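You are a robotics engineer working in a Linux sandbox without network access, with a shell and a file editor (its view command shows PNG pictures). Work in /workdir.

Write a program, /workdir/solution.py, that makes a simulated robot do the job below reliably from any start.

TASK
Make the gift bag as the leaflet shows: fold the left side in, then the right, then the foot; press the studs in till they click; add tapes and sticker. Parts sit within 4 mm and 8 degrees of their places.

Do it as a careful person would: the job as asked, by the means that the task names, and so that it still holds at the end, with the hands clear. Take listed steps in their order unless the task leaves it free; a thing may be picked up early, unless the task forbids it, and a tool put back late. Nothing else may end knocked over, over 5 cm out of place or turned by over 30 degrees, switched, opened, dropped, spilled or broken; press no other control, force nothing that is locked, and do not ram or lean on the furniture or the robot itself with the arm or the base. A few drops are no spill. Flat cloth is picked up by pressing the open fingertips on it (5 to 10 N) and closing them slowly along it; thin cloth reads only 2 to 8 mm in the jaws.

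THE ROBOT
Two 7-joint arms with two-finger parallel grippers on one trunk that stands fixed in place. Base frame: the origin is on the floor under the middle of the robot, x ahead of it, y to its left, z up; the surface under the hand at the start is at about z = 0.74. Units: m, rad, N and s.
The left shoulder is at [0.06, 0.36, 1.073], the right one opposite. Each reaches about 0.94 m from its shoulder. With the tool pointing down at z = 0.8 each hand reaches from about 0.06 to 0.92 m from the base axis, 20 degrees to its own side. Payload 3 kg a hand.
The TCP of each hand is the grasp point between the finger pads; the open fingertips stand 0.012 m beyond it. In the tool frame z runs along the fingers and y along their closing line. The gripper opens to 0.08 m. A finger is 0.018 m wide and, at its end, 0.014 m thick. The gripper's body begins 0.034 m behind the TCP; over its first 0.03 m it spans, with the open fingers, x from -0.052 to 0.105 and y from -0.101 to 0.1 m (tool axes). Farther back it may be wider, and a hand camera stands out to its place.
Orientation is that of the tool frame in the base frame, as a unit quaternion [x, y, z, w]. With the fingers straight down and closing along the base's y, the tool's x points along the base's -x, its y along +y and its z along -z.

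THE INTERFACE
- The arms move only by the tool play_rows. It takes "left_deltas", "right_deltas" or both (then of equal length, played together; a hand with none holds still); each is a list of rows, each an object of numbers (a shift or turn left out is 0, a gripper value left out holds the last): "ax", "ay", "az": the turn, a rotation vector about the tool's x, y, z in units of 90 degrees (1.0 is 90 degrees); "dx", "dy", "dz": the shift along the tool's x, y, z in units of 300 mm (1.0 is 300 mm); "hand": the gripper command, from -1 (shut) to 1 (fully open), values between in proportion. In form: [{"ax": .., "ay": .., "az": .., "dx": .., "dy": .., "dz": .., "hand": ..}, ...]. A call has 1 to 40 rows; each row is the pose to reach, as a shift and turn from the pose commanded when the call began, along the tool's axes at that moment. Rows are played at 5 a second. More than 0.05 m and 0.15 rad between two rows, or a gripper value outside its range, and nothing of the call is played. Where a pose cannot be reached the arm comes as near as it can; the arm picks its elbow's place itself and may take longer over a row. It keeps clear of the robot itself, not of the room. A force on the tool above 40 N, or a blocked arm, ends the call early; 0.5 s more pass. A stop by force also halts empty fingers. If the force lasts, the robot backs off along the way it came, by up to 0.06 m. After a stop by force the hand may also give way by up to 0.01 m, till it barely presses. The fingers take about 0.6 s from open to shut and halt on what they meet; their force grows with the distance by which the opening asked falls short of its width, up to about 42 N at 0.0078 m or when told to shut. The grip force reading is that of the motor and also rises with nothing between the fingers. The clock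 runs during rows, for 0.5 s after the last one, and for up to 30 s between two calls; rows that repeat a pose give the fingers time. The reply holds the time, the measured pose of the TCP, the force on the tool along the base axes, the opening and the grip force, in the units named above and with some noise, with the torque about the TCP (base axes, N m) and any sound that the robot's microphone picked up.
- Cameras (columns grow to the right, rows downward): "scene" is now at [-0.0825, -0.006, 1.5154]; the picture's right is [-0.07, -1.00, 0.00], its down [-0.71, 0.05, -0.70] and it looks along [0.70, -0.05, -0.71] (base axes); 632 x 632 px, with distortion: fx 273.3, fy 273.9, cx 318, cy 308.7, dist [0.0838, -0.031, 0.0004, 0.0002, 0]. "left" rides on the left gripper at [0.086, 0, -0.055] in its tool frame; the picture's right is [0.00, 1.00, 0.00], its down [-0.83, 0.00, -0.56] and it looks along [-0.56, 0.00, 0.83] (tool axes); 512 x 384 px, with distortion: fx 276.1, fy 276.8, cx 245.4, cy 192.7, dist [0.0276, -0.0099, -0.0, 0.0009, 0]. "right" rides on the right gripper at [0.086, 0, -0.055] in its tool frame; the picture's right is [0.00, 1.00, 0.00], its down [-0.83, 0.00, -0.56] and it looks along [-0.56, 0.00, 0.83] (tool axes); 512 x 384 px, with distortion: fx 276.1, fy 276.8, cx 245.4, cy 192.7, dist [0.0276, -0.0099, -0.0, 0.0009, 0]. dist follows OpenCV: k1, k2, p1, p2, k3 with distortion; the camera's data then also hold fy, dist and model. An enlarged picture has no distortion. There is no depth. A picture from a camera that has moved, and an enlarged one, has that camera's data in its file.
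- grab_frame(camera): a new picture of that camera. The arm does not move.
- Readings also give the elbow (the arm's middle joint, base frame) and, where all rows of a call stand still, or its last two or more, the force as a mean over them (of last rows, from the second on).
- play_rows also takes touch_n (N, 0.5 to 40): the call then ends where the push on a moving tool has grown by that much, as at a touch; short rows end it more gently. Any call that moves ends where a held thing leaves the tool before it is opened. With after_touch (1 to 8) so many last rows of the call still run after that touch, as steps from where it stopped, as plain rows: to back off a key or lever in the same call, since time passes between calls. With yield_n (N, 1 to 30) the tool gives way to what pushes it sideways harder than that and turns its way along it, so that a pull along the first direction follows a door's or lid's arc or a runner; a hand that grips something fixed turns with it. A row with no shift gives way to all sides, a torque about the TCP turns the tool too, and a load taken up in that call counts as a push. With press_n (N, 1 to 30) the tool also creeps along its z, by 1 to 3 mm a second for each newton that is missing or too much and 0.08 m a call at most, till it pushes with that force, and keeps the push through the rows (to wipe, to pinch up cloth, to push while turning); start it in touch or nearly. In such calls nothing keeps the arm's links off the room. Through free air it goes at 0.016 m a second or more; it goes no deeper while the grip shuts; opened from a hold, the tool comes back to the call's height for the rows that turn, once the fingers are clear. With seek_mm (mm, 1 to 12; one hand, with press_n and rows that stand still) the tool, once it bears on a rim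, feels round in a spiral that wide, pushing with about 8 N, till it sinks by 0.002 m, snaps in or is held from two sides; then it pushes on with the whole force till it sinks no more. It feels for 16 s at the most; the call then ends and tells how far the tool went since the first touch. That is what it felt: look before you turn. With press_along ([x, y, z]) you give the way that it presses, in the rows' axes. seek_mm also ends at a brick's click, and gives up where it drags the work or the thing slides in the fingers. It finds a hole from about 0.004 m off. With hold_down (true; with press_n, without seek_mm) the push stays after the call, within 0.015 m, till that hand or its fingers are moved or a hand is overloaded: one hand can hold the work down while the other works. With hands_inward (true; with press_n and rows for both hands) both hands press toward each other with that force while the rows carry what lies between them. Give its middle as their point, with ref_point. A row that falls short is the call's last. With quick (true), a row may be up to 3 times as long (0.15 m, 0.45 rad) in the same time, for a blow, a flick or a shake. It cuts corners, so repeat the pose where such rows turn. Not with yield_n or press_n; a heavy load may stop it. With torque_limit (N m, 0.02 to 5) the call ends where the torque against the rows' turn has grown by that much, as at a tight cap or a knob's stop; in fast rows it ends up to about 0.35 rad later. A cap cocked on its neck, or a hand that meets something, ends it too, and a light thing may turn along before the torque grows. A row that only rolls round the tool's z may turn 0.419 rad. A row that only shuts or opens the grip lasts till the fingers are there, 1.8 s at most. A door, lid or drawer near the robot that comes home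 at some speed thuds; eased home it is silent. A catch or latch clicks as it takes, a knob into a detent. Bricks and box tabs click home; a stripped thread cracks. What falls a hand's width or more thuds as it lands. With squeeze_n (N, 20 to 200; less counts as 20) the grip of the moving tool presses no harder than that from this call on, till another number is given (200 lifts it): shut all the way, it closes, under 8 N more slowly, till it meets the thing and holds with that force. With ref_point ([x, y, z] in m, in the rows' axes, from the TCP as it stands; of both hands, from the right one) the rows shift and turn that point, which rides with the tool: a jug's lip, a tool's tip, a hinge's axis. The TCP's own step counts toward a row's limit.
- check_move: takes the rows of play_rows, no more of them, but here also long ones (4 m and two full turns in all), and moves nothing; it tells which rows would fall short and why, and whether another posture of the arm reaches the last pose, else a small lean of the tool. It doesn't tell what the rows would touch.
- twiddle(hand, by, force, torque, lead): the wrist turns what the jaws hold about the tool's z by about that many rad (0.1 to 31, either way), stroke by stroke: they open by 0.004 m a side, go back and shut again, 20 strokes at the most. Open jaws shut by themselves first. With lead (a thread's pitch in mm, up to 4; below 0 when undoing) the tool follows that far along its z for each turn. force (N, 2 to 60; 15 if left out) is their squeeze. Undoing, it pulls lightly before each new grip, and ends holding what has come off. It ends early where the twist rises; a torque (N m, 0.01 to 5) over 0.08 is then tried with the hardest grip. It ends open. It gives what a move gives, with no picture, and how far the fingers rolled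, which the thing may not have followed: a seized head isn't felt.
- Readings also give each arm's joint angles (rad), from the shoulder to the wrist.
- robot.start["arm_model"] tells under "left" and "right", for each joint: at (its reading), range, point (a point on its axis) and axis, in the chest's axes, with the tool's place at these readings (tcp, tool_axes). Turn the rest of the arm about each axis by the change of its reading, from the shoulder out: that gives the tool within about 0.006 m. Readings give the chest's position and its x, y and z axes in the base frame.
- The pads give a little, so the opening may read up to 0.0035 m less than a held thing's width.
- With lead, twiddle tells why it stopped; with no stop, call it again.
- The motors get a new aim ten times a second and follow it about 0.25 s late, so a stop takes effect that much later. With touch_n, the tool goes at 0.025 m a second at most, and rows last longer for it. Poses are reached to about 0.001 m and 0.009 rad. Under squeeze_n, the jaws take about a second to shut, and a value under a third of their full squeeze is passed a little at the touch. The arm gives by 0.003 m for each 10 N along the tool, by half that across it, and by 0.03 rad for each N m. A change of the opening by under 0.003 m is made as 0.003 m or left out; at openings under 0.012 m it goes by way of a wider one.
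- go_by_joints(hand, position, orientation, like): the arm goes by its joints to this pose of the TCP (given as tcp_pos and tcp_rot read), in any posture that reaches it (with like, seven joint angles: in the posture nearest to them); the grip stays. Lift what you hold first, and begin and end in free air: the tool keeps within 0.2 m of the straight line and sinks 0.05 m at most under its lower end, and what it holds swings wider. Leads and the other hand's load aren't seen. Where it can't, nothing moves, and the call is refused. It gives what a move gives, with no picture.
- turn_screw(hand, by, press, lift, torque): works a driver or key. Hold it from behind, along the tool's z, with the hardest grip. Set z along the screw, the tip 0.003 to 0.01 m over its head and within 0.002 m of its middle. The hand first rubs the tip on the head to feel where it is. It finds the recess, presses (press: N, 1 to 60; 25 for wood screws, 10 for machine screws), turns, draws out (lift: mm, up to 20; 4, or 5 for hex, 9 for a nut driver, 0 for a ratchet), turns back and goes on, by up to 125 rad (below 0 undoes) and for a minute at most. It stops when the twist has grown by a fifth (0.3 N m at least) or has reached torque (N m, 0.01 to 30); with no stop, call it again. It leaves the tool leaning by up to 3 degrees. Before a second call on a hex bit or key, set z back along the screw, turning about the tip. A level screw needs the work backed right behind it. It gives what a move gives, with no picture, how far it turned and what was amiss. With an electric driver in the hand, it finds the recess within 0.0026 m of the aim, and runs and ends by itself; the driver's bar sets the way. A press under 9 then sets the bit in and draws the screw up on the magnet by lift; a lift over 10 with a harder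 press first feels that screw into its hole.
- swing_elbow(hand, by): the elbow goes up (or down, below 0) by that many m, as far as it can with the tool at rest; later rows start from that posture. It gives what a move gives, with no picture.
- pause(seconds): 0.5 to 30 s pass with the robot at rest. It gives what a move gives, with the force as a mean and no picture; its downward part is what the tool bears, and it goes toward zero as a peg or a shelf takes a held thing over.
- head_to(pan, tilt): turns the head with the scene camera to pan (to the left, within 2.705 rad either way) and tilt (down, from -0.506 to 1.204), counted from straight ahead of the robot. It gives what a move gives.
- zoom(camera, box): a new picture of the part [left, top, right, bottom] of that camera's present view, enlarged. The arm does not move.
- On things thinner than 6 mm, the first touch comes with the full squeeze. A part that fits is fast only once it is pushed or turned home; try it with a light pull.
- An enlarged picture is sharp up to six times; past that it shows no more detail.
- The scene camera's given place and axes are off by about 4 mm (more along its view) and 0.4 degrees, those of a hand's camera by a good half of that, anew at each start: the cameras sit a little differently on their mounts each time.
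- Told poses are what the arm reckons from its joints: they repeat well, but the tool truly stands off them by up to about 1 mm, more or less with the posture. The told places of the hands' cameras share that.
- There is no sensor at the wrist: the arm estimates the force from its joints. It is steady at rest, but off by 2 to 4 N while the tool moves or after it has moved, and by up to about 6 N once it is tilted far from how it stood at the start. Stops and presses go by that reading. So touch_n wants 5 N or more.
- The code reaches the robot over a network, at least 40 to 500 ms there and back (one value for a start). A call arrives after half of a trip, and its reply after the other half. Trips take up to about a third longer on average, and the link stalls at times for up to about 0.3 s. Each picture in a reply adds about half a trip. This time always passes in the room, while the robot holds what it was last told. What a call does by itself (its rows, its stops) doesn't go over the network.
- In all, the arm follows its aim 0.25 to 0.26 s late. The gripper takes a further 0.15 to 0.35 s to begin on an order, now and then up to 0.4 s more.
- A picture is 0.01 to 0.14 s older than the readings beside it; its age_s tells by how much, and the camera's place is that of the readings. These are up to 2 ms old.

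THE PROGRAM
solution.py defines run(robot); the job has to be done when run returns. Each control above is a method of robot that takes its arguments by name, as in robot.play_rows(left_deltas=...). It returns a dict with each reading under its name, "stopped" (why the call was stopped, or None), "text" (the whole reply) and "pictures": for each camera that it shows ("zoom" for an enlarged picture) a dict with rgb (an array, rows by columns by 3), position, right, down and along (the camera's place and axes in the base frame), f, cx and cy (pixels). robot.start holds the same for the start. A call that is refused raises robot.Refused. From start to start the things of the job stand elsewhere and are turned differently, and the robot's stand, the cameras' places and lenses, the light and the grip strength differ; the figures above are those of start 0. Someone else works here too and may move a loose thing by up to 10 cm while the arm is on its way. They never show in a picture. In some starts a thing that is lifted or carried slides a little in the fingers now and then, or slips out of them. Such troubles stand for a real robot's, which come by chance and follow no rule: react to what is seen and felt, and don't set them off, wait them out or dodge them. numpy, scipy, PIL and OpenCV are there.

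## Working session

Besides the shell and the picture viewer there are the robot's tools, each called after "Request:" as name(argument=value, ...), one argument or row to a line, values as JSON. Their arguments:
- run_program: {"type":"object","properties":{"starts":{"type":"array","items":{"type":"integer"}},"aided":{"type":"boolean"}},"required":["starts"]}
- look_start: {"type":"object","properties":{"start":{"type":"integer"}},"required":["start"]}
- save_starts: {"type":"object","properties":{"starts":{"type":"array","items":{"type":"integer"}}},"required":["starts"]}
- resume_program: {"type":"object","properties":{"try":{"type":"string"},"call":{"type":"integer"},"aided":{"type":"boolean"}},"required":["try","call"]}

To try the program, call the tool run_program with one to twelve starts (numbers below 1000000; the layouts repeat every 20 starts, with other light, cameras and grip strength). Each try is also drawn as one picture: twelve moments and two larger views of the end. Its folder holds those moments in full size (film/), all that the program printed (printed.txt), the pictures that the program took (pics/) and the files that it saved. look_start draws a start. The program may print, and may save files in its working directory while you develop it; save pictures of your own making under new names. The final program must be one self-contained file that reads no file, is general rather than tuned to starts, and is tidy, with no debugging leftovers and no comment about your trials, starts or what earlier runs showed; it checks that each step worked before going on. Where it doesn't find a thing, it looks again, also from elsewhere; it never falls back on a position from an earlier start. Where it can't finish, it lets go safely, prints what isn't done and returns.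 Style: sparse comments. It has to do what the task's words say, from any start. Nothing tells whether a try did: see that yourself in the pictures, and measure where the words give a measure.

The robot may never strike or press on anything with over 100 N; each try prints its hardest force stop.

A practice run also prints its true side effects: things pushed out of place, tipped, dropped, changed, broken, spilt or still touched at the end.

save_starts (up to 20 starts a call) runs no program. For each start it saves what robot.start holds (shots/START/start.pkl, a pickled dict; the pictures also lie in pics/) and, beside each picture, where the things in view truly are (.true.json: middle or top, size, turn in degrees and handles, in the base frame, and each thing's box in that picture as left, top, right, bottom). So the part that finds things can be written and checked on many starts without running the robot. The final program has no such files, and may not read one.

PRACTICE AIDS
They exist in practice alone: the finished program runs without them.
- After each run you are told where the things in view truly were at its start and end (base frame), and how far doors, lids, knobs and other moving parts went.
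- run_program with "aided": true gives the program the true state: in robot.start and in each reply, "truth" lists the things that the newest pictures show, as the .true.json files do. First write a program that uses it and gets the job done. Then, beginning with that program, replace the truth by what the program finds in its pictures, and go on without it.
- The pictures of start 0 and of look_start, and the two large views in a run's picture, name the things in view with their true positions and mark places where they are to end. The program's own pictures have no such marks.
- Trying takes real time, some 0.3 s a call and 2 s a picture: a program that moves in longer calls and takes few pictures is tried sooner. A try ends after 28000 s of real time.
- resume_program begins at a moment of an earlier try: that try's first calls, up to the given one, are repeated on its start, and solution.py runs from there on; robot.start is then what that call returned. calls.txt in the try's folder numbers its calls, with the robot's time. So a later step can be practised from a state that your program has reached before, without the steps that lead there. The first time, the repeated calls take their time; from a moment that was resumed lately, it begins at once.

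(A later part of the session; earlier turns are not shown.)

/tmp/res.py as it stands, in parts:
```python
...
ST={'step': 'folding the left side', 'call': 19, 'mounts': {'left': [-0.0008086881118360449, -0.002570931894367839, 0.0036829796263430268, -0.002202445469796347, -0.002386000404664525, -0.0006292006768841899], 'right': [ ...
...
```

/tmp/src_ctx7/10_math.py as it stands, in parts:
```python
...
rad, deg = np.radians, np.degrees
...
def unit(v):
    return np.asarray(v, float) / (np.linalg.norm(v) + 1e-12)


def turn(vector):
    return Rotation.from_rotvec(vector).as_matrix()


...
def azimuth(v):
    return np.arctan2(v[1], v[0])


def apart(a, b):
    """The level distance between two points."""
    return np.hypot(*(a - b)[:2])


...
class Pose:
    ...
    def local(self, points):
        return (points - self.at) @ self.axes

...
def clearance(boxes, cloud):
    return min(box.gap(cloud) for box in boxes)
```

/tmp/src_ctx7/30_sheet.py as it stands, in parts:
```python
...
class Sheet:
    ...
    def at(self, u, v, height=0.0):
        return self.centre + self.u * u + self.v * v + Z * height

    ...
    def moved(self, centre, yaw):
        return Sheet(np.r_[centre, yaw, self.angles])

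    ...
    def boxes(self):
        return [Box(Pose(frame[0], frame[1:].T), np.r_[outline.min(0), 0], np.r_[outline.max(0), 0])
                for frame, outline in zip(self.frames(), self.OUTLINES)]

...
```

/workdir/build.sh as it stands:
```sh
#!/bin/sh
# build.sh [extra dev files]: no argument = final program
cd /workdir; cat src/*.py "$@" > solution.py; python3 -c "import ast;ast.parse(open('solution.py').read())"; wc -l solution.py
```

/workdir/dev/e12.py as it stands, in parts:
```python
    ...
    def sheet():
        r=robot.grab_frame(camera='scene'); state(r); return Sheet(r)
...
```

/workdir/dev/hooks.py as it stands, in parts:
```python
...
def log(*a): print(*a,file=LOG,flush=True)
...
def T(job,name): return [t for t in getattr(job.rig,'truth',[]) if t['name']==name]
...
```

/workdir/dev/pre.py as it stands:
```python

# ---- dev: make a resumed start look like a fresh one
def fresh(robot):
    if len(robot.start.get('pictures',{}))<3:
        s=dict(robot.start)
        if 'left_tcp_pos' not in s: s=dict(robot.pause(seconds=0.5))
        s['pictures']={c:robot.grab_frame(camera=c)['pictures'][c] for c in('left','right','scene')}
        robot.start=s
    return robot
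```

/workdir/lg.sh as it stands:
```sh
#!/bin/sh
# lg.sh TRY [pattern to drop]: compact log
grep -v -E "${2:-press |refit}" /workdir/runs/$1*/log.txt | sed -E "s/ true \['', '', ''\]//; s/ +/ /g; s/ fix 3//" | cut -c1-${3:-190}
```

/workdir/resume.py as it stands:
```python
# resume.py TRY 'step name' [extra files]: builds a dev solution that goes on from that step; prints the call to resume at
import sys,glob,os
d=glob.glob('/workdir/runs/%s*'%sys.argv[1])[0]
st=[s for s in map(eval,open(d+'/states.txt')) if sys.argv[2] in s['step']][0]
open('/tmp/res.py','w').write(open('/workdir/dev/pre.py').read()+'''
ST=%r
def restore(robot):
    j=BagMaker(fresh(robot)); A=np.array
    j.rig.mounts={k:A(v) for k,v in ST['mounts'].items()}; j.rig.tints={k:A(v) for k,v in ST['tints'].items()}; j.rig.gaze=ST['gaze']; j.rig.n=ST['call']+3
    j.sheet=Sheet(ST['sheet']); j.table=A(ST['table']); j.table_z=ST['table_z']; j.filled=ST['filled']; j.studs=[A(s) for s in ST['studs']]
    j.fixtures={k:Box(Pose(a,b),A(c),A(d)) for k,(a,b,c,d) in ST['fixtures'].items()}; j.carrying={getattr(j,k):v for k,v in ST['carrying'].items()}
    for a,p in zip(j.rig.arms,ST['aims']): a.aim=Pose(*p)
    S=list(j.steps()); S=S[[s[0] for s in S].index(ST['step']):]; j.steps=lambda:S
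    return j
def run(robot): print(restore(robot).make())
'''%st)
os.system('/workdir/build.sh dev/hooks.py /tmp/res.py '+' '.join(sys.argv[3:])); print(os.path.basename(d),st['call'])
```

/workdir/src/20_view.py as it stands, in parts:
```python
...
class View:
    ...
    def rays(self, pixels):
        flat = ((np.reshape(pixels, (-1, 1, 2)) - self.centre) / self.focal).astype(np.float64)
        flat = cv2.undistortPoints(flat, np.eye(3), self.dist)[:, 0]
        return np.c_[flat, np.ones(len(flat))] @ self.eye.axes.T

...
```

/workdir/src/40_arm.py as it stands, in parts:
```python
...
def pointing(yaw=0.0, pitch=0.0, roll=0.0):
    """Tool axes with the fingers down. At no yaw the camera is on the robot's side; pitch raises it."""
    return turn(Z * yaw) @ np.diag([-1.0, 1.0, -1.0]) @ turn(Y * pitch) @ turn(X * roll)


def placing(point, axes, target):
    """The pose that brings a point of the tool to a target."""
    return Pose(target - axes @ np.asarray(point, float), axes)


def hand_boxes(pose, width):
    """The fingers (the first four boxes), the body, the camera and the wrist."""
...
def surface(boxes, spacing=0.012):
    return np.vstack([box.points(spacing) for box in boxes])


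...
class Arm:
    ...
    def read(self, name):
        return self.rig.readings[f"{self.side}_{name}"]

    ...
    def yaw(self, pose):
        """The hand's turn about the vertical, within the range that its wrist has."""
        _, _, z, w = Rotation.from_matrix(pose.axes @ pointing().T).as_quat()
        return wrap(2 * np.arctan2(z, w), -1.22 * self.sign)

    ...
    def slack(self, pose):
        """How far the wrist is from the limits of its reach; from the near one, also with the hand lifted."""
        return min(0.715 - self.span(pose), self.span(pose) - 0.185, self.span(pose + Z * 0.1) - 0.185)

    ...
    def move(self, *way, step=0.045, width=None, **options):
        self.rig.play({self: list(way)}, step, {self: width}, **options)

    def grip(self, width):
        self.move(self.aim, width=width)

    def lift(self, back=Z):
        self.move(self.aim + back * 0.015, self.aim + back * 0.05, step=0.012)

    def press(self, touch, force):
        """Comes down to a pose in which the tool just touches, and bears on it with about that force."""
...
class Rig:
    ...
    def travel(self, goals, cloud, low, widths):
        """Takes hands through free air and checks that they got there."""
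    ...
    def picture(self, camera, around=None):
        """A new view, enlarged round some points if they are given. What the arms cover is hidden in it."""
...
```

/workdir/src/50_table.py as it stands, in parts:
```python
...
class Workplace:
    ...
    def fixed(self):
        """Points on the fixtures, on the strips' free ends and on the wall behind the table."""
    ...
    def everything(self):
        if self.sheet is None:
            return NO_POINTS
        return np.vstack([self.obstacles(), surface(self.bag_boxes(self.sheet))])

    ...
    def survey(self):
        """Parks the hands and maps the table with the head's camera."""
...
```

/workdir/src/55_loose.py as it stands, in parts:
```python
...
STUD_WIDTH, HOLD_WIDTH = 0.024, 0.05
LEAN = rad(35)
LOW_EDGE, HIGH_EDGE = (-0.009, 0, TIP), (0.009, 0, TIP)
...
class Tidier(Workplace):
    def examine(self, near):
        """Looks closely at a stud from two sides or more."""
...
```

```bash
cd /workdir
cat > /tmp/x.py <<'EOF'
def tr(j,tag):
    j.rig.picture('left'); t=T(j,'printed sheet'); q=T(j,'gold press stud'); f=T(j,'printed sheet left flap')
    q=min(q,key=lambda q:apart(np.array(q['centre']),j.left.pose.at)) if q else None
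    s=j.sheet.moved(np.array(t[0]['centre']),rad(t[0]['yaw'])) if t else j.sheet
    log(tag,'L',j.left.read('contact_force'),'R',j.right.read('contact_force'),'sheet',(s.centre-j.sheet.centre)*1e3,t and t[0]['yaw'],'stud',q and (s.local(np.array(q['centre']))*1e3,q['tilt'],q['yaw']),f and f[0].get('now'),'w %.4f'%j.left.width)
def run(robot):
    j=restore(robot); j.survey(); arm=j.left
    stud=j.examine(min(j.studs,key=lambda p:apart(p,j.sheet.centre)))
    pose=placing((0,0,0.009),pointing(azimuth(stud.axis),rad(-8)),stud.centre); back=-pose.axes[:,2]
    spot=j.sheet.at(0.035,-0.05); n=j.sheet.boxes()[0].pose.axes[:,2]
    way=stud.centre-spot; way=unit(way-Z*(way@n)/n[2])
    hold = placing(LOW_EDGE, pointing(-np.pi / 2, LEAN), spot)
    log(clearance(hand_boxes(pose,.024),surface(hand_boxes(hold,.05))),way,arm.slack(pose),clearance(hand_boxes(pose+way*0.05,.024),j.fixed()))
    j.travel(arm, pose + back * 0.055, STUD_WIDTH, 0.06)
    j.rig.travel({j.right: hold + Z * 0.03}, j.everything(), j.table_z + 0.1, {j.right: HOLD_WIDTH})
    j.right.press(hold,28.0)
    arm.move(pose+back*0.015,step=0.02); arm.move(pose,step=0.006); arm.grip(0.0); tr(j,'grip')
    def tw(a,d): return placing(pose.local(stud.centre),turn(n*a)@pose.axes,stud.centre+way*d)
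    try:
        for k in range(1,11):
            d=0.005*k
            arm.move(tw(0.35,d),tw(-0.35,d),tw(0,d),step=0.005); tr(j,'s%d'%k)
            if np.linalg.norm(arm.read('contact_force'))>30: break
    except Trouble as t: log(t)
    arm.move(arm.pose,step=0.003)
    arm.grip(STUD_WIDTH); tr(j,'open'); arm.lift(); j.right.lift()
EOF
python3 resume.py 082_start74 'left side' /tmp/x.py
```

```text
1751 solution.py
082_start74 19
```

Request:
resume_program(
  try="082_start74",
  call=19,
  aided=true,
)

```text
start 74: the program ran to its end; ended at 87 s after 29 calls; force stops 0; side effects: none; picture: runs/085_start74/film.png
truly, at the start (base frame, m): printed sheet middle [0.635, 0.012, 0.74], turned -91.0 degrees; white tape strip middle [0.553, -0.303, 0.785], turned -95.0 degrees; white tape strip middle [0.613, -0.309, 0.785], turned -95.0 degrees; purple sticker middle [0.678, -0.313, 0.786], turned -95.0 degrees; gold press stud middle [0.735, 0.142, 0.763], turned 159.0 degrees; gold press stud middle [0.528, 0.274, 0.747], turned -71.0 degrees; gold press stud middle [0.581, 0.278, 0.747], turned 110.0 degrees; tape strip holder middle [0.616, -0.329, 0.762], turned -95.0 degrees; stud holder middle [0.668, 0.29, 0.748], turned -90.0 degrees; printed sheet left flap middle [0.638, 0.136, 0.756], turned to 19.6 degrees (shut 180.0, open 0.0); printed sheet right flap middle [0.634, -0.112, 0.756], turned to 19.7 degrees (shut 180.0, open 0.0); printed sheet foot flap middle [0.507, 0.014, 0.751], turned to 32.0 degrees (shut 180.0, open 0.0); leaflet middle [0.925, -0.012, 0.873], turned -92.0 degrees
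truly, at the end (base frame, m): printed sheet middle [0.637, 0.012, 0.74], turned -92.0 degrees; white tape strip middle [0.553, -0.303, 0.785], turned -95.0 degrees; white tape strip middle [0.613, -0.309, 0.785], turned -95.0 degrees; purple sticker middle [0.678, -0.313, 0.786], turned -95.0 degrees; gold press stud middle [0.739, 0.142, 0.759], turned 158.0 degrees; printed sheet foot flap middle [0.51, 0.016, 0.751], turned to 32.0 degrees (shut 180.0, open 0.0); printed sheet right flap middle [0.635, -0.112, 0.756], turned to 19.6 degrees (shut 180.0, open 0.0); printed sheet left flap middle [0.642, 0.136, 0.753], turned to 15.8 degrees (shut 180.0, open 0.0); stud holder middle [0.668, 0.29, 0.748], turned -90.0 degrees; leaflet middle [0.925, -0.012, 0.873], turned -92.0 degrees; tape strip holder middle [0.616, -0.329, 0.762], turned -95.0 degrees
truly, parts that move: printed sheet left flap turns from 180 (shut) to 0 (open) degrees: 19.6 at the start, 13.2 to 19.6 on the way, 15.8 at the end; printed sheet right flap turns from 180 (shut) to 0 (open) degrees: 19.7 at the start, 19.6 to 19.7 on the way, 19.6 at the end; printed sheet foot flap turns from 180 (shut) to 0 (open) degrees: 32 at the start, 32 to 32 on the way, 32 at the end
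```

```bash
cd /workdir && ./lg.sh 085 "refit|free_shift" 220 | sed 's/array//g'
```

```text
 25 42 survey S(0.634 0.012 -91) err [-1.5 0.4 -0. ] 0.1 ang [20. 20. 32.] studs [[582, 278], [527, 273], [750, 145]]
 29 53 examine at [734.7 141.8 764.1] tilt 18 az -93 err [-0.3 0.4 -0.8] true tilt 19
0.06135285892713057 [0.7 0.7 0.3] 0.09313857871614373 0.007783222013864492
 36 66 press right want 28 load 27.5 depth 12.1 sunk 0.3
grip L [1.3, 1.0, -0.1] R [-5.6, -3.4, 27.8] sheet [ 2.5 -0.4 -1. ] -91.0 stud (([-132.7, 96.7, 22. ]), 18, 159.0) 18.5 w 0.0112
s1 L [-2.3, 2.1, 1.6] R [-1.4, -0.8, 26.4] sheet [ 3.5 -0.4 -1. ] -91.0 stud (([-132.7, 97.7, 21. ]), 17, 158.0) 17.8 w 0.0111
 ! 43 [] stopped in row 15 (left hand): the held thing left the tool; the commanded pose is now the measured one
the move stopped (stopped in row 15 (left hand): the held thing left the tool; the commanded pose is now the measured one)
open L [1.0, 1.4, -0.1] R [0.5, -0.9, 3.1] sheet [ 4.5 -0.4 -1. ] -92.0 stud (([-133.4, 96.4, 19. ]), 15, 158.0) 15.8 w 0.0240
```

```bash
cd /workdir && python3 - <<'EOF'
s=open('/tmp/x.py').read()
i=s.index('    pose=placing((0,0,0.009)'); 
s=s[:i]+'''    spot=j.sheet.at(0.02,-0.075); n=j.sheet.boxes()[0].pose.axes[:,2]
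    way=stud.centre-spot; way=unit(way-Z*(way@n)/n[2])
    pose=placing((0,0,0.0075),np.c_[np.cross(way,-n),way,-n],stud.centre); back=-pose.axes[:,2]
    hold = placing(LOW_EDGE, pointing(-np.pi / 2, LEAN), spot)
    log(clearance(hand_boxes(pose,.024),surface(hand_boxes(hold,.05))),clearance(hand_boxes(pose+back*0.04,.024),surface(hand_boxes(hold,.05))),way,arm.slack(pose),clearance(hand_boxes(pose+way*0.05,.024),j.fixed()),deg(arm.yaw(pose)))
    if min(clearance(hand_boxes(pose+back*k,.024),surface(hand_boxes(hold,.05))) for k in (0,0.04))<0.005: return
    j.travel(arm, pose + back * 0.04, STUD_WIDTH, 0.06)
    j.rig.travel({j.right: hold + Z * 0.03 - Y*0.04}, j.everything(), j.table_z + 0.05, {j.right: HOLD_WIDTH})
    j.right.move(hold+Z*0.02,step=0.02)
    j.right.press(hold,31.0)
    arm.move(pose+back*0.015,step=0.02); arm.move(pose,step=0.006); arm.grip(0.0); tr(j,'grip')
    try:
        for k in range(1,16):
            arm.move(pose+way*0.004*k,step=0.004); tr(j,'s%d'%k)
            if np.linalg.norm(arm.read('contact_force'))>32: break
    except Trouble as t: log(t)
    arm.move(arm.pose+way*-0.005,step=0.003)
    arm.grip(STUD_WIDTH); tr(j,'open'); arm.lift(); j.right.lift()
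'''
open('/tmp/x.py','w').write(s)
EOF
python3 resume.py 082_start74 'left side' /tmp/x.py
```

```text
1751 solution.py
082_start74 19
```

Request:
resume_program(
  try="082_start74",
  call=19,
  aided=true,
)

```text
start 74: the program crashed; ended at 56 s after 11 calls; force stops 0; side effects: none; picture: runs/086_start74/film.png
truly, at the start (base frame, m): printed sheet middle [0.635, 0.012, 0.74], turned -91.0 degrees; white tape strip middle [0.553, -0.303, 0.785], turned -95.0 degrees; white tape strip middle [0.613, -0.309, 0.785], turned -95.0 degrees; purple sticker middle [0.678, -0.313, 0.786], turned -95.0 degrees; gold press stud middle [0.735, 0.142, 0.763], turned 159.0 degrees; gold press stud middle [0.528, 0.274, 0.747], turned -71.0 degrees; gold press stud middle [0.581, 0.278, 0.747], turned 110.0 degrees; tape strip holder middle [0.616, -0.329, 0.762], turned -95.0 degrees; stud holder middle [0.668, 0.29, 0.748], turned -90.0 degrees; printed sheet left flap middle [0.638, 0.136, 0.756], turned to 19.6 degrees (shut 180.0, open 0.0); printed sheet right flap middle [0.634, -0.112, 0.756], turned to 19.7 degrees (shut 180.0, open 0.0); printed sheet foot flap middle [0.507, 0.014, 0.751], turned to 32.0 degrees (shut 180.0, open 0.0); leaflet middle [0.925, -0.012, 0.873], turned -92.0 degrees
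truly, at the end (base frame, m): printed sheet middle [0.635, 0.012, 0.74], turned -91.0 degrees; white tape strip middle [0.553, -0.303, 0.785], turned -95.0 degrees; white tape strip middle [0.613, -0.309, 0.785], turned -95.0 degrees; purple sticker middle [0.678, -0.313, 0.786], turned -95.0 degrees; gold press stud middle [0.735, 0.142, 0.763], turned 159.0 degrees; gold press stud middle [0.528, 0.274, 0.747], turned -71.0 degrees; gold press stud middle [0.581, 0.278, 0.747], turned 110.0 degrees; printed sheet left flap middle [0.638, 0.136, 0.756], turned to 19.6 degrees (shut 180.0, open 0.0); stud holder middle [0.668, 0.29, 0.748], turned -90.0 degrees; leaflet middle [0.925, -0.012, 0.873], turned -92.0 degrees; printed sheet foot flap middle [0.507, 0.014, 0.751], turned to 32.0 degrees (shut 180.0, open 0.0); printed sheet right flap middle [0.634, -0.112, 0.756], turned to 19.7 degrees (shut 180.0, open 0.0); tape strip holder middle [0.616, -0.329, 0.762], turned -95.0 degrees
truly, parts that move: printed sheet left flap turns from 180 (shut) to 0 (open) degrees: 19.6 at the start, 19.6 to 19.6 on the way, 19.6 at the end; printed sheet right flap turns from 180 (shut) to 0 (open) degrees: 19.7 at the start, 19.7 to 19.7 on the way, 19.7 at the end; printed sheet foot flap turns from 180 (shut) to 0 (open) degrees: 32 at the start, 32 to 32 on the way, 32 at the end
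Traceback (most recent call last):
  File "solution.py", line 1741, in run
    j.rig.travel({j.right: hold + Z * 0.03 - Y*0.04}, j.everything(), j.table_z + 0.05, {j.right: HOLD_WIDTH})
                           ~~~~~~~~~~~~~~~~^~~~~~~~
TypeError: unsupported operand type(s) for -: 'Pose' and 'float'
```

```bash
cd /workdir && ./lg.sh 086 "refit|free_shift" 220 | sed 's/array//g'
```

```text
 25 42 survey S(0.634 0.012 -91) err [-1.5 0.4 -0. ] 0.1 ang [20. 20. 32.] studs [[582, 278], [527, 273], [750, 145]]
 29 53 examine at [734.4 141.7 764.2] tilt 18 az -92 err [-0.6 0.3 -0.7] true tilt 19
0.032263033092369844 0.032911956445517865 [0.7 0.6 0.2] 0.06201046365949581 0.00885734758848499 -48.236001327157446
```

```bash
cd /workdir && sed -i 's/Z \* 0.03 - Y\*0.04/Z * 0.03 + Y*-0.04/' /tmp/x.py && python3 resume.py 082_start74 'left side' /tmp/x.py
```

```text
1751 solution.py
082_start74 19
```

Request:
resume_program(
  try="082_start74",
  call=19,
  aided=true,
)

```text
start 74: the program ran to its end; ended at 108 s after 57 calls; force stops 0; side effects: none; picture: runs/087_start74/film.png
truly, at the start (base frame, m): printed sheet middle [0.635, 0.012, 0.74], turned -91.0 degrees; white tape strip middle [0.553, -0.303, 0.785], turned -95.0 degrees; white tape strip middle [0.613, -0.309, 0.785], turned -95.0 degrees; purple sticker middle [0.678, -0.313, 0.786], turned -95.0 degrees; gold press stud middle [0.735, 0.142, 0.763], turned 159.0 degrees; gold press stud middle [0.528, 0.274, 0.747], turned -71.0 degrees; gold press stud middle [0.581, 0.278, 0.747], turned 110.0 degrees; tape strip holder middle [0.616, -0.329, 0.762], turned -95.0 degrees; stud holder middle [0.668, 0.29, 0.748], turned -90.0 degrees; printed sheet left flap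 middle [0.638, 0.136, 0.756], turned to 19.6 degrees (shut 180.0, open 0.0); printed sheet right flap middle [0.634, -0.112, 0.756], turned to 19.7 degrees (shut 180.0, open 0.0); printed sheet foot flap middle [0.507, 0.014, 0.751], turned to 32.0 degrees (shut 180.0, open 0.0); leaflet middle [0.925, -0.012, 0.873], turned -92.0 degrees
truly, at the end (base frame, m): printed sheet middle [0.663, 0.032, 0.74], turned -92.0 degrees; white tape strip middle [0.553, -0.303, 0.785], turned -95.0 degrees; white tape strip middle [0.613, -0.309, 0.785], turned -95.0 degrees; purple sticker middle [0.678, -0.313, 0.786], turned -95.0 degrees; gold press stud middle [0.765, 0.161, 0.762], turned 158.0 degrees; printed sheet foot flap middle [0.534, 0.035, 0.744], turned to 8.8 degrees (shut 180.0, open 0.0); printed sheet left flap middle [0.668, 0.155, 0.755], turned to 18.5 degrees (shut 180.0, open 0.0); printed sheet right flap middle [0.661, -0.092, 0.756], turned to 19.2 degrees (shut 180.0, open 0.0); stud holder middle [0.668, 0.29, 0.748], turned -90.0 degrees; leaflet middle [0.925, -0.012, 0.873], turned -92.0 degrees; tape strip holder middle [0.616, -0.329, 0.762], turned -95.0 degrees
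truly, parts that move: printed sheet left flap turns from 180 (shut) to 0 (open) degrees: 19.6 at the start, 15 to 20 on the way, 18.5 at the end; printed sheet right flap turns from 180 (shut) to 0 (open) degrees: 19.7 at the start, 19.2 to 19.7 on the way, 19.2 at the end; printed sheet foot flap turns from 180 (shut) to 0 (open) degrees: 32 at the start, 0 to 32 on the way, 8.8 at the end
```

```bash
cd /workdir && ./lg.sh 087 "refit|free_shift" 220 | sed 's/array//g'
```

```text
 25 42 survey S(0.634 0.012 -91) err [-1.5 0.4 -0. ] 0.1 ang [20. 20. 32.] studs [[582, 278], [527, 273], [750, 145]]
 29 53 examine at [734.7 141.7 764. ] tilt 19 az -92 err [-0.3 0.3 -0.9] true tilt 19
0.03237569949155557 0.033002204853263654 [0.7 0.6 0.2] 0.06174933540653338 0.008642186414773515 -48.28714823228046
 37 70 press right want 31 load 30.7 depth 12.4 sunk 0.5
grip L [3.0, 1.6, 0.3] R [-4.0, -1.4, 30.7] sheet [ 2.5 0.6 -1. ] -91.0 stud (([-131.7, 96.7, 23. ]), 20, 159.0) 20.0 w 0.0124
s1 L [-3.3, -0.7, -0.2] R [-3.4, -1.1, 30.4] sheet [ 2.5 0.6 -1. ] -91.0 stud (([-131.7, 97.7, 23. ]), 19, 159.0) 19.9 w 0.0124
s2 L [-6.9, -5.3, -0.8] R [-0.4, 0.8, 29.7] sheet [ 3.5 0.6 -1. ] -91.0 stud (([-131.7, 97.7, 23. ]), 19, 158.0) 19.6 w 0.0124
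s3 L [-9.4, -8.0, -1.9] R [2.3, 2.3, 28.1] sheet [ 4.5 0.6 -1. ] -91.0 stud (([-131.7, 97.7, 22. ]), 19, 158.0) 19.4 w 0.0124
s4 L [-13.3, -11.2, -4.2] R [7.6, 5.6, 26.2] sheet [6.5 1.6 0. ] -91.0 stud (([-131.7, 97.7, 21. ]), 19, 158.0) 19.1 w 0.0124
s5 L [-16.3, -14.3, -3.9] R [11.4, 8.2, 25.3] sheet [7.5 2.6 0. ] -91.0 stud (([-131.7, 98.7, 21. ]), 18, 158.0) 18.7 w 0.0124
s6 L [-19.5, -16.9, -3.9] R [14.0, 10.0, 24.1] sheet [9.5 3.6 0. ] -91.0 stud (([-131.7, 98.7, 22. ]), 18, 158.0) 18.1 w 0.0124
s7 L [-18.2, -16.2, -4.3] R [12.8, 8.4, 25.6] sheet [12.5 5.6 1. ] -92.0 stud (([-133.4, 96.4, 22. ]), 17, 158.0) 17.4 w 0.0124
s8 L [-17.9, -16.6, -3.9] R [13.7, 8.9, 25.2] sheet [15.5 8.6 2. ] -92.0 stud (([-133.4, 96.4, 22. ]), 17, 158.0) 17.0 w 0.0124
s9 L [-17.6, -16.3, -4.3] R [14.2, 9.7, 23.9] sheet [18.5 10.6 2. ] -92.0 stud (([-133.4, 96.4, 22. ]), 16, 158.0) 16.9 w 0.0124
s10 L [-18.1, -15.9, -4.7] R [14.7, 10.2, 24.1] sheet [21.5 12.6 3. ] -92.0 stud (([-133.4, 96.4, 22. ]), 16, 158.0) 16.8 w 0.0124
s11 L [-21.5, -18.4, -5.2] R [18.4, 13.3, 21.9] sheet [23.5 13.6 3. ] -92.0 stud (([-134.4, 96.4, 22. ]), 16, 158.0) 16.5 w 0.0124
s12 L [-20.1, -17.6, -5.2] R [16.9, 12.0, 24.5] sheet [27.5 16.6 4. ] -92.0 stud (([-134.4, 96.4, 22. ]), 15, 158.0) 15.8 w 0.0126
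s13 L [-20.1, -16.5, -4.6] R [15.3, 11.6, 25.3] sheet [30.5 18.6 4. ] -92.0 stud (([-134.4, 96.4, 24. ]), 15, 158.0) 15.7 w 0.0124
s14 L [-20.3, -15.6, -4.5] R [14.0, 10.9, 25.2] sheet [33.5 21.6 5. ] -92.0 stud (([-134.4, 96.4, 24. ]), 15, 157.0) 15.4 w 0.0124
s15 L [-22.0, -16.8, -4.6] R [13.6, 10.1, 25.6] sheet [35.5 23.6 6. ] -92.0 stud (([-133.4, 96.4, 23. ]), 15, 157.0) 15.0 w 0.0124
open L [0.6, 1.8, 1.7] R [5.0, 3.4, 26.8] sheet [33.5 21.6 -1. ] -91.0 stud (([-132.7, 98.7, 22. ]), 18, 158.0) 18.5 w 0.0245
```

```bash
cd /workdir && python3 - <<'EOF'
s=open('/tmp/x.py').read()
i=s.index('    spot=j.sheet.at(0.02,-0.075)'); 
s=s[:i]+'''    spot=j.sheet.at(0.02,-0.05); n=j.sheet.boxes()[0].pose.axes[:,2]
    way=j.sheet.v
    pose=placing((0,0,0.0075),np.c_[np.cross(way,-n),way,-n],stud.centre); back=-pose.axes[:,2]
    hold = placing(LOW_EDGE, pointing(-np.pi / 2, LEAN), spot)
    rim=stud.centre-n*0.005+way*0.009
    def pry(a): return placing(pose.local(rim),turn(np.cross(n,way)*a)@pose.axes,rim)
    log([(clearance(hand_boxes(p,.024),surface(hand_boxes(hold,.05))),clearance(hand_boxes(p,.024),j.fixed()),arm.slack(p)) for p in [pose+back*0.04]+[pry(rad(a)) for a in (0,10,20,30,40)]],deg(arm.yaw(pose)))
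    if min(clearance(hand_boxes(pose+back*k,.024),surface(hand_boxes(hold,.05))) for k in (0,0.04))<0.005: return
    j.travel(arm, pose + back * 0.04, STUD_WIDTH, 0.06)
    j.rig.travel({j.right: hold + Z * 0.03 + Y*-0.04}, j.everything(), j.table_z + 0.05, {j.right: HOLD_WIDTH})
    j.right.move(hold+Z*0.02,step=0.02)
    j.right.press(hold,22.0)
    arm.move(pose+back*0.015,step=0.02); arm.move(pose,step=0.006); arm.grip(0.0); tr(j,'grip')
    try:
        for k in range(1,9):
            p=pry(rad(5*k))
            if clearance(hand_boxes(p,.014)[4:],j.fixed())<0.0 or surface(hand_boxes(p,.014))[:,2].min()<j.table_z: log('no room'); break
            arm.move(p,step=0.004); tr(j,'s%d %s'%(k,np.round(arm.read('wrist_torque'),2).tolist()))
            if np.linalg.norm(arm.read('contact_force'))>30: break
        arm.move(arm.aim+n*0.012,step=0.004); tr(j,'lift')
    except Trouble as t: log(t)
    arm.grip(STUD_WIDTH); tr(j,'open'); arm.lift(); j.right.lift()
'''
open('/tmp/x.py','w').write(s)
EOF
python3 resume.py 082_start74 'left side' /tmp/x.py
```

```text
1755 solution.py
082_start74 19
```

Request:
resume_program(
  try="082_start74",
  call=19,
  aided=true,
)

```text
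start 74: the program ran to its end; ended at 90 s after 35 calls; force stops 0; side effects: none; picture: runs/088_start74/film.png
truly, at the start (base frame, m): printed sheet middle [0.635, 0.012, 0.74], turned -91.0 degrees; white tape strip middle [0.553, -0.303, 0.785], turned -95.0 degrees; white tape strip middle [0.613, -0.309, 0.785], turned -95.0 degrees; purple sticker middle [0.678, -0.313, 0.786], turned -95.0 degrees; gold press stud middle [0.735, 0.142, 0.763], turned 159.0 degrees; gold press stud middle [0.528, 0.274, 0.747], turned -71.0 degrees; gold press stud middle [0.581, 0.278, 0.747], turned 110.0 degrees; tape strip holder middle [0.616, -0.329, 0.762], turned -95.0 degrees; stud holder middle [0.668, 0.29, 0.748], turned -90.0 degrees; printed sheet left flap middle [0.638, 0.136, 0.756], turned to 19.6 degrees (shut 180.0, open 0.0); printed sheet right flap middle [0.634, -0.112, 0.756], turned to 19.7 degrees (shut 180.0, open 0.0); printed sheet foot flap middle [0.507, 0.014, 0.751], turned to 32.0 degrees (shut 180.0, open 0.0); leaflet middle [0.925, -0.012, 0.873], turned -92.0 degrees
truly, at the end (base frame, m): printed sheet middle [0.635, 0.012, 0.74], turned -91.0 degrees; white tape strip middle [0.553, -0.303, 0.785], turned -95.0 degrees; white tape strip middle [0.613, -0.309, 0.785], turned -95.0 degrees; purple sticker middle [0.678, -0.313, 0.786], turned -95.0 degrees; gold press stud middle [0.735, 0.142, 0.762], turned 158.0 degrees; printed sheet foot flap middle [0.507, 0.013, 0.751], turned to 32.0 degrees (shut 180.0, open 0.0); printed sheet right flap middle [0.635, -0.112, 0.756], turned to 19.6 degrees (shut 180.0, open 0.0); printed sheet left flap middle [0.638, 0.135, 0.755], turned to 18.9 degrees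 (shut 180.0, open 0.0); stud holder middle [0.668, 0.29, 0.748], turned -90.0 degrees; leaflet middle [0.925, -0.012, 0.873], turned -92.0 degrees; tape strip holder middle [0.616, -0.329, 0.762], turned -95.0 degrees
truly, parts that move: printed sheet left flap turns from 180 (shut) to 0 (open) degrees: 19.6 at the start, 18.9 to 30.8 on the way, 18.9 at the end; printed sheet right flap turns from 180 (shut) to 0 (open) degrees: 19.7 at the start, 19.6 to 19.7 on the way, 19.6 at the end; printed sheet foot flap turns from 180 (shut) to 0 (open) degrees: 32 at the start, 32 to 32 on the way, 32 at the end
```

```bash
cd /workdir && ./lg.sh 088 "refit|free_shift" 620 | sed -E 's/array//g; s/np.float64//g; s/([0-9]\.[0-9]{3})[0-9]+/\1/g'
```

```text
 25 42 survey S(0.634 0.012 -91) err [-1.5 0.4 -0. ] 0.1 ang [20. 20. 32.] studs [[582, 278], [527, 273], [750, 145]]
 29 54 examine at [734.3 141.7 764.2] tilt 18 az -94 err [-0.6 0.3 -0.6] true tilt 19
[((0.012), (0.042), (0.061)), ((0.012), (0.023), (0.062)), ((0.029), (0.011), (0.025)), ((0.042), (-0.000), (-0.012)), ((0.055), (-0.012), (-0.050)), ((0.070), (-0.024), (-0.088))
 38 71 press right want 22 load 23.3 depth 9.6 sunk 0.3
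grip L [2.9, 0.7, 2.1] R [-5.1, -0.3, 22.9] sheet [ 1.5 -0.4 -1. ] -91.0 stud (([-132.7, 97.7, 23. ]), 20, 159.0) 20.1 w 0.012
s1 [-0.17, -0.29, -0.1] L [-0.7, 0.5, 1.0] R [-5.0, -0.2, 23.0] sheet [ 2.5 -0.4 -1. ] -91.0 stud (([-131.7, 96.7, 24. ]), 20, 159.0) 20.8 w 0.012
s2 [-0.15, -0.31, -0.08] L [-2.2, 2.2, 2.5] R [-4.2, 0.0, 22.6] sheet [ 2.5 -0.4 -1. ] -91.0 stud (([-131.7, 96.7, 24. ]), 21, 159.0) 21.2 w 0.012
s3 [0.02, -0.18, -0.11] L [-3.9, 1.9, 2.6] R [-3.4, -0.1, 22.0] sheet [ 2.5 -0.4 -1. ] -91.0 stud (([-131.7, 97.7, 23. ]), 20, 159.0) 20.4 w 0.012
no room
lift L [1.9, -0.9, -3.5] R [-3.8, 0.3, 22.5] sheet [ 2.5 -0.4 -1. ] -91.0 stud (([-127.7, 96.8, 32. ]), 30, 160.0) 30.8 w 0.012
open L [0.3, -0.3, 0.9] R [-2.9, 0.6, 22.2] sheet [ 2.5 0.6 -1. ] -91.0 stud (([-132.7, 96.7, 22. ]), 18, 159.0) 18.9 w 0.024
```

```bash
cd /workdir && python3 - <<'EOF'
s=open('/tmp/x.py').read()
i=s.index('    spot=j.sheet.at(0.02,-0.05)'); 
s=s[:i]+'''    spot=j.sheet.at(0.02,-0.075); n=j.sheet.boxes()[0].pose.axes[:,2]
    way=stud.centre-spot; way=unit(way-Z*(way@n)/n[2])
    pose=placing((0,0,0.0065),np.c_[np.cross(way,-n),way,-n],stud.centre); back=-pose.axes[:,2]
    hold = placing(LOW_EDGE, pointing(-np.pi / 2, LEAN), spot)
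    def tw(a,d): return placing(pose.local(stud.centre),turn(n*a)@pose.axes,stud.centre+way*d)
    log([(clearance(hand_boxes(p,.024),surface(hand_boxes(hold,.05))),clearance(hand_boxes(p,.024),j.fixed())) for p in (tw(.3,0),tw(-.3,0),tw(.3,.03),tw(-.3,.03))])
    j.travel(arm, pose + back * 0.04, STUD_WIDTH, 0.06)
    j.rig.travel({j.right: hold + Z * 0.03 + Y*-0.04}, j.everything(), j.table_z + 0.05, {j.right: HOLD_WIDTH})
    j.right.move(hold+Z*0.02,step=0.02)
    j.right.press(hold,31.0)
    arm.move(pose+back*0.015,step=0.02); arm.move(pose,step=0.006); arm.grip(0.0); tr(j,'grip')
    try:
        for d in (0.0,0.012,0.018,0.022,0.026,0.03):
            for a in (0.28,-0.28):
                arm.move(tw(a,d),step=0.004); tr(j,'d%.3f a%.2f %s'%(d,a,np.round(arm.read('wrist_torque'),2).tolist()))
    except Trouble as t: log(t)
    arm.move(arm.pose+way*-0.005,step=0.003)
    arm.grip(STUD_WIDTH); tr(j,'open'); arm.lift(); j.right.lift()
'''
open('/tmp/x.py','w').write(s)
EOF
python3 resume.py 082_start74 'left side' /tmp/x.py
```

```text
1751 solution.py
082_start74 19
```

Request:
resume_program(
  try="082_start74",
  call=19,
  aided=true,
)

```text
start 74: the program ran to its end; ended at 118 s after 52 calls; force stops 0; side effects: none; picture: runs/089_start74/film.png
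truly, at the start (base frame, m): printed sheet middle [0.635, 0.012, 0.74], turned -91.0 degrees; white tape strip middle [0.553, -0.303, 0.785], turned -95.0 degrees; white tape strip middle [0.613, -0.309, 0.785], turned -95.0 degrees; purple sticker middle [0.678, -0.313, 0.786], turned -95.0 degrees; gold press stud middle [0.735, 0.142, 0.763], turned 159.0 degrees; gold press stud middle [0.528, 0.274, 0.747], turned -71.0 degrees; gold press stud middle [0.581, 0.278, 0.747], turned 110.0 degrees; tape strip holder middle [0.616, -0.329, 0.762], turned -95.0 degrees; stud holder middle [0.668, 0.29, 0.748], turned -90.0 degrees; printed sheet left flap middle [0.638, 0.136, 0.756], turned to 19.6 degrees (shut 180.0, open 0.0); printed sheet right flap middle [0.634, -0.112, 0.756], turned to 19.7 degrees (shut 180.0, open 0.0); printed sheet foot flap middle [0.507, 0.014, 0.751], turned to 32.0 degrees (shut 180.0, open 0.0); leaflet middle [0.925, -0.012, 0.873], turned -92.0 degrees
truly, at the end (base frame, m): printed sheet middle [0.641, 0.016, 0.74], turned -91.0 degrees; white tape strip middle [0.553, -0.303, 0.785], turned -95.0 degrees; white tape strip middle [0.613, -0.309, 0.785], turned -95.0 degrees; purple sticker middle [0.678, -0.313, 0.786], turned -95.0 degrees; gold press stud middle [0.74, 0.148, 0.76], turned 159.0 degrees; printed sheet foot flap middle [0.511, 0.017, 0.744], turned to 8.9 degrees (shut 180.0, open 0.0); printed sheet left flap middle [0.644, 0.14, 0.754], turned to 16.9 degrees (shut 180.0, open 0.0); printed sheet right flap middle [0.641, -0.108, 0.756], turned to 19.6 degrees (shut 180.0, open 0.0); stud holder middle [0.668, 0.29, 0.748], turned -90.0 degrees; leaflet middle [0.925, -0.012, 0.873], turned -92.0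 degrees; tape strip holder middle [0.616, -0.329, 0.762], turned -95.0 degrees
truly, parts that move: printed sheet left flap turns from 180 (shut) to 0 (open) degrees: 19.6 at the start, 12.8 to 20 on the way, 16.9 at the end; printed sheet right flap turns from 180 (shut) to 0 (open) degrees: 19.7 at the start, 19.6 to 19.7 on the way, 19.6 at the end; printed sheet foot flap turns from 180 (shut) to 0 (open) degrees: 32 at the start, 0.1 to 32 on the way, 8.9 at the end
```

```bash
cd /workdir && ./lg.sh 089 "refit|free_shift|survey" 620 | sed -E 's/array//g; s/np.float64//g; s/([0-9]\.[0-9]{3})[0-9]+/\1/g'
```

```text
 29 54 examine at [734.6 141.8 764.2] tilt 19 az -92 err [-0.4 0.4 -0.7] true tilt 19
[((0.038), (0.050)), ((0.029), (0.022)), ((0.066), (0.034)), ((0.055), (0.007))]
 38 72 press right want 31 load 30.1 depth 12.7 sunk 0.2
grip L [3.9, 2.0, 2.0] R [-4.4, -1.9, 29.8] sheet [ 2.5 0.6 -1. ] -91.0 stud (([-131.7, 97.7, 23. ]), 19, 159.0) 20.0 w 0.012
d0.000 a0.28 [-0.18, 0.24, -0.14] L [2.8, 3.3, 2.4] R [-4.1, -1.9, 29.7] sheet [ 2.5 0.6 -1. ] -91.0 stud (([-131.7, 96.7, 22. ]), 19, 159.0) 19.5 w 0.012
d0.000 a-0.28 [-0.04, 0.3, 0.27] L [3.6, 1.1, 3.6] R [-4.2, -2.0, 30.1] sheet [ 2.5 0.6 -1. ] -91.0 stud (([-131.7, 97.7, 22. ]), 19, 159.0) 19.1 w 0.012
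d0.012 a0.28 [-0.12, 0.48, -0.14] L [-10.4, -7.9, -0.9] R [1.1, 2.3, 30.8] sheet [ 4.5 0.6 -1. ] -91.0 stud (([-132.7, 97.7, 21. ]), 17, 159.0) 17.9 w 0.012
d0.012 a-0.28 [-0.21, 0.27, 0.26] L [-8.5, -8.6, -2.1] R [3.6, 4.4, 29.7] sheet [ 5.5 1.6 -1. ] -91.0 stud (([-132.7, 96.7, 21. ]), 18, 159.0) 18.2 w 0.012
d0.018 a0.28 [-0.21, 0.52, 0.01] L [-15.5, -11.3, -2.4] R [8.5, 6.4, 28.2] sheet [7.5 1.6 0. ] -91.0 stud (([-132.7, 97.7, 20. ]), 17, 158.0) 17.0 w 0.012
d0.018 a-0.28 [-0.35, 0.33, 0.29] L [-11.7, -11.5, -3.2] R [9.0, 6.8, 27.7] sheet [7.5 2.6 0. ] -91.0 stud (([-132.7, 97.7, 20. ]), 16, 158.0) 16.3 w 0.012
d0.022 a0.28 [-0.43, 0.41, -0.04] L [-18.1, -12.3, -0.9] R [12.1, 7.8, 26.6] sheet [8.5 2.6 0. ] -91.0 stud (([-132.7, 98.7, 20. ]), 16, 158.0) 16.5 w 0.012
d0.022 a-0.28 [-0.18, 0.41, 0.37] L [-16.7, -13.3, -4.1] R [11.8, 8.8, 26.3] sheet [8.5 3.6 1. ] -91.0 stud (([-133.7, 97.7, 19. ]), 14, 158.0) 14.8 w 0.012
d0.026 a0.28 [-0.38, 0.57, -0.08] L [-21.2, -14.6, -2.3] R [14.7, 10.3, 25.4] sheet [10.5 3.6 1. ] -91.0 stud (([-132.7, 98.7, 19. ]), 14, 158.0) 14.7 w 0.012
d0.026 a-0.28 [-0.37, 0.48, 0.35] L [-18.2, -16.6, -2.3] R [13.8, 10.4, 25.5] sheet [10.5 5.6 2. ] -91.0 stud (([-133.7, 97.7, 18. ]), 13, 158.0) 13.1 w 0.012
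d0.030 a0.28 [-0.31, 0.62, -0.04] L [-21.1, -16.0, -4.0] R [14.2, 10.2, 25.1] sheet [12.5 5.6 1. ] -91.0 stud (([-133.7, 98.7, 19. ]), 14, 158.0) 14.2 w 0.012
d0.030 a-0.28 [-0.3, 0.37, 0.38] L [-17.8, -15.6, -4.6] R [12.9, 9.9, 26.0] sheet [13.5 7.6 2. ] -91.0 stud (([-134.7, 97.7, 18. ]), 12, 158.0) 12.8 w 0.012
open L [1.5, 1.9, 0.4] R [4.6, 3.5, 27.5] sheet [10.5 5.6 -1. ] -91.0 stud (([-133.7, 97.7, 20. ]), 16, 159.0) 16.8 w 0.024
```

```bash
cd /workdir
cat > st.sh <<'EOF'
#!/bin/sh
# st.sh TRY: release traces
for d in /workdir/runs/$1*; do echo "== $(basename $d)"; grep -E "^ST|press right want (7|9|1[012]) " $d/log.txt | sed -E 's/ +/ /g; s/\. / /g; s/\.\]/]/g; s/\[ /[/g; s/ -?[0-9]\] \[/][/g; s/bag//g; s/^ [0-9]+ [0-9]+ press right want [0-9]+//' | paste - - | cut -c1-${2:-230}; done
EOF
chmod +x st.sh; ./st.sh 082
```

```text
== 082_start68
 load 5.9 depth 2.2 sunk -0.1	ST p5 [1 0][8 -1 17] 0/12 | gap [1 0][3 -1 16] 0/29 | pres [2 2][5 -1 14] 0/3 | open [3 2][-2 -0 4] 1/0 | up [3 2][-2 -0 5] 1/0 | 
 load 6.5 depth 3.9 sunk 0.1	ST p5 [2 0][6 0 18] 0/14 | gap [1 0][1 0 17] 0/28 | pres [1 1][6 0 14] 0/3 | open [2 1][-0 1 4] 0/0 | up [1 1][-0 0 4] 0/0 | 
 load 6.7 depth 3.1 sunk 1.2	ST p5 [-1 0][8 -1 16] 1/15 | gap [-10 -1][8 -1 15] 0/8 | pres [-14 1][9 -2 12] 1/0 | open [-13 1][1 -1 4] 0/0 | up [-14 1][2 -1 4] 0/0 | 
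== 082_start71
 load 8.5 depth 2.2 sunk 1.1	ST p5 [3 0][7 0 18] -1/14 | gap [2 0][3 0 17] -1/29 | pres [2 0][7 0 14] 0/8 | open [3 0][2 0 3] 0/0 | up [3 0][2 0 4] 0/1 | 
 load 9.2 depth 3.1 sunk 0.7	ST p5 [1 -1][7 0 17] 0/12 | gap [1 -1][2 0 16] 0/24 | pres [1 0][6 -0 15] -1/8 | open [2 1][-1 -0 6] 0/8 | up [1 0][-1 -0 4] 0/0 | 
 load 9.8 depth 3.9 sunk 1.2	ST p5 [0 -1][7 1 15] 0/13 | gap [-1 -1][3 1 15] 0/29 | pres [-1 0][4 0 13] 0/13 | open [1 0][-1 0 4] 0/1 | up [0 -1][0 1 4] 0/0 | 
== 082_start72
 load 5.4 depth 1.4 sunk 0.4	ST p5 [-1 -1][8 -1 18] 0/15 | gap [-11 0][9 -1 17] 1/9 | pres [-13 1][11 -0 12] 0/5 | open [-13 1][1 -0 4] 0/0 | up [-13 1][1 -0 4] 0/0 | 
 load 5.0 depth 3.1 sunk 0.8	ST p5 [0 -1][7 -0 18] 0/16 | gap [-9 0][7 -1 17] 0/9 | pres [-10 1][9 -0 13] 0/0 | open [-8 3][-1 -1 4] 0/0 | up [-9 1][-1 -1 5] 0/0 | 
 load 5.0 depth 2.2 sunk -0.2	ST p5 [0 -1][8 -0 17] 0/19 | gap [-1 -1][3 -0 16] 0/32 | pres [-1 1][5 -0 14] 0/10 | open [-1 1][8 -0 4] 1/0 | up [-1 1][8 -0 4] 1/0 | 
== 082_start74
== 082_start77
 load 5.3 depth 3.0 sunk 1.0	ST p5 [1 -2][8 1 17] 0/10 | gap [-10 -1][9 0 16] 0/4 | pres [-11 0][9 0 13] 0/0 | open [-11 0][0 1 4] 0/0 | up [-11 0][0 -0 5] 0/0 | 
 load 5.4 depth 3.0 sunk 0.9	ST p5 [1 -1][8 -0 16] 0/12 | gap [-9 -2][9 -0 16] 0/7 | pres [-11 3][11 1 15] 0/6 | open [-10 3][1 0 5] 0/0 | up [-11 3][1 0 6] 0/0 | 
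 load 5.3 depth 3.0 sunk 1.1	ST p5 [-1 -1][7 -4 18] 3/28 | gap [-3 -1][3 -4 17] 4/37 | pres [-1 4][5 -3 14] 1/15 | open [1 5][-0 -4 7] 1/11 | up [1 4][-1 -4 4] 1/0 | 
== 082_start79
 load 5.1 depth 2.2 sunk 0.5	ST p5 [1 0][7 -1 17] 0/15 | gap [-9 0][8 -1 17] 0/9 | pres [-9 1][9 -0 15] 0/7 | open [-6 2][-0 -0 6] 0/0 | up [-7 2][-0 -1 7] 0/0 | 
 load 5.1 depth 2.2 sunk 0.6	ST p5 [1 -1][8 1 18] -1/16 | gap [0 -1][4 1 17] 0/26 | pres [-1 0][9 1 15] 0/13 | open [1 0][1 1 7] 0/11 | up [0 0][1 1 4] 0/1 | 
 load 4.3 depth 1.4 sunk -0.6	ST p5 [1 0][6 -1 16] 1/16 | gap [1 0][2 -1 14] 1/25 | pres [6 1][-2 -1 5] 0/3 | open [5 1][-1 -1 4] 0/0 | up [5 1][-1 -1 4] 0/0 | 
```

```bash
cd /workdir && for s in 68 71 72 77 79; do grep -E "landing|label_err" runs/082_start$s/log.txt | sed -E 's/ +/ /g; s/\. / /g; s/\.\]/]/g; s/\[ /[/g; s/bag.*\] ([-0-9]+\/[0-9]+).*/\1/; s/.*landing_miss //; s/.*true .*\(\[(.*)\]\),(.*)\)\]/=> \1 \2\n/' | tr '\n' ' ' | sed 's/  /\n/g'; echo; done | grep . ; sed -n '/taking the second/,/peel/p' runs/082_start68/log.txt | cut -c1-150; awk '$1>=349 && $1<=371' runs/082_start68/calls.txt | tr '\n' ';'
```

```text
2 [2.2 0.9] 0/51 3 [-1 1.8] 0/44 3 [0.7 -0 ] 0/43 => -1.8, -35.1, 5
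 1.0
2 [2 1.1] 0/52 3 [-0.4 0.9] 0/44 3 [-0.5 -0.6] 0/43 => -0.4, 80 , 4
 0.0
2 [3 1.4] 0/49 3 [0.1 1.8] 0/44 3 [0 0] 0/44 => 1.6, 22 , 4
 0.0
2 [0.4 -0 ] -1/54 3 [-1.2 0.7] -1/44 3 [0.2 -0.1] -1/44 => 1.6, -35 , 4
 0.0
2 [-0.7 0.3] 0/55 3 [-0.4 0.8] 0/43 => -1., 80., 4
0.0
2 [-0.1 0.7] 1/53 3 [-0.4 0.7] 1/43 => 0., 24., 4
0.0
2 [-0 0.5] 0/54 3 [0.1 1.6] 0/44 3 [-0.3 -0.7] 0/45 => 0.8, -35 , 4
 0.0
2 [2.4 0.7] -2/52 3 [-0.7 1.4] -1/45 3 [0.6 0 ] -1/44 => -1.2, 79.1, 5
 0.0
2 [1 0.6] 0/53 3 [-0.3 1.6] 0/46 3 [-0.1 0.1] 0/44 => 8.2, 22.6, 4
 1.0
2 [6.1 0.7] 0/44 3 [-0 0.2] 0/42 => 0.2, -35.1, 5
 0.0
2 [-1.5 3.1] 1/55 3 [-1.5 3.5] 1/44 3 [0.2 0.1] 1/43 => 1.2, 80 , 6
 0.0
2 [2.4 8.1] 14/50 3 [-0.4 6.5] 10/45 3 [-0.5 -0.9] 10/46 3 [0.6 -0.5] 9/45 => -1 , 19.1, 4
 1.0
2 [-0 0.7] 1/54 3 [0.2 1.4] 1/44 3 [0 0.2] 1/44 => -0.3, -36 , 7
 0.0
2 [-2 0.8] -2/58 3 [-0.6 1 ] -1/46 3 [0.5 0.9] -1/46 3 [-0.6 -0.8] -1/45 => 0.8, 81 , 4
 0.0
2 [-2.2 0.9] 1/58 3 [-0.5 1.2] 1/44 3 [0.7 0.2] 1/43 => -0.6, 22 , 4
 0.0
 346   557 >attempt taking the second tape
 348   561  survey S(0.692 0.023 -91) err [2.3 0.2 0.8] 0.7 ang [180. 180. 166.] true ['', '', ''] studs [] fix 3
 348   561  free_shift [-60. -60.  -0.] cost 0.085 room -0.061
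 348   561 >drag [-60. -60.  -0.]
 350   568  refit S(0.691 0.023 -91) err [ 1.  -0.3  0.8] 0.5 ang [180. 180. 166.] true ['179.6', '179.7', '179.6']
 357   576  press left want 15 load 15.1 depth 9.8 sunk 2.2
 361   583  survey S(0.626 -0.042 -92) err [0.6 0.3 0.8] 0.3 ang [180. 180. 166.] true ['', '', ''] studs [] fix 3
 361   583  free_shift [0. 0. 0.] cost 0.000 room 0.030
 370   604 >recover 
 372   607  survey S(0.626 -0.042 -92) err [1.  0.4 0.8] 0.4 ang [180. 180. 166.] true ['', '', ''] studs [] fix 3
 373   607  survey S(0.626 -0.042 -92) err [0.9 0.4 0.8] 0.4 ang [180. 180. 166.] true ['', '', ''] studs [] fix 3
 373   607  free_shift [0. 0. 0.] cost 0.000 room 0.030
 382   629  peel w 0.0000
349 567.6 s play_rows;350 567.7 s grab_frame;351 570.0 s play_rows;352 571.4 s play_rows;353 572.4 s play_rows;354 573.2 s play_rows;355 574.0 s play_rows;356 574.7 s play_rows;357 575.5 s play_rows;358 577.7 s play_rows;359 579.3 s play_rows;360 583.1 s play_rows;361 583.3 s zoom;362 588.9 s play_rows;363 589.0 s grab_frame;364 590.9 s play_rows;365 592.9 s play_rows;366 596.0 s play_rows;367 599.6 s play_rows;368 600.9 s play_rows;369 604.3 s play_rows;370 604.5 s grab_frame;371 607.4 s play_rows;
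```

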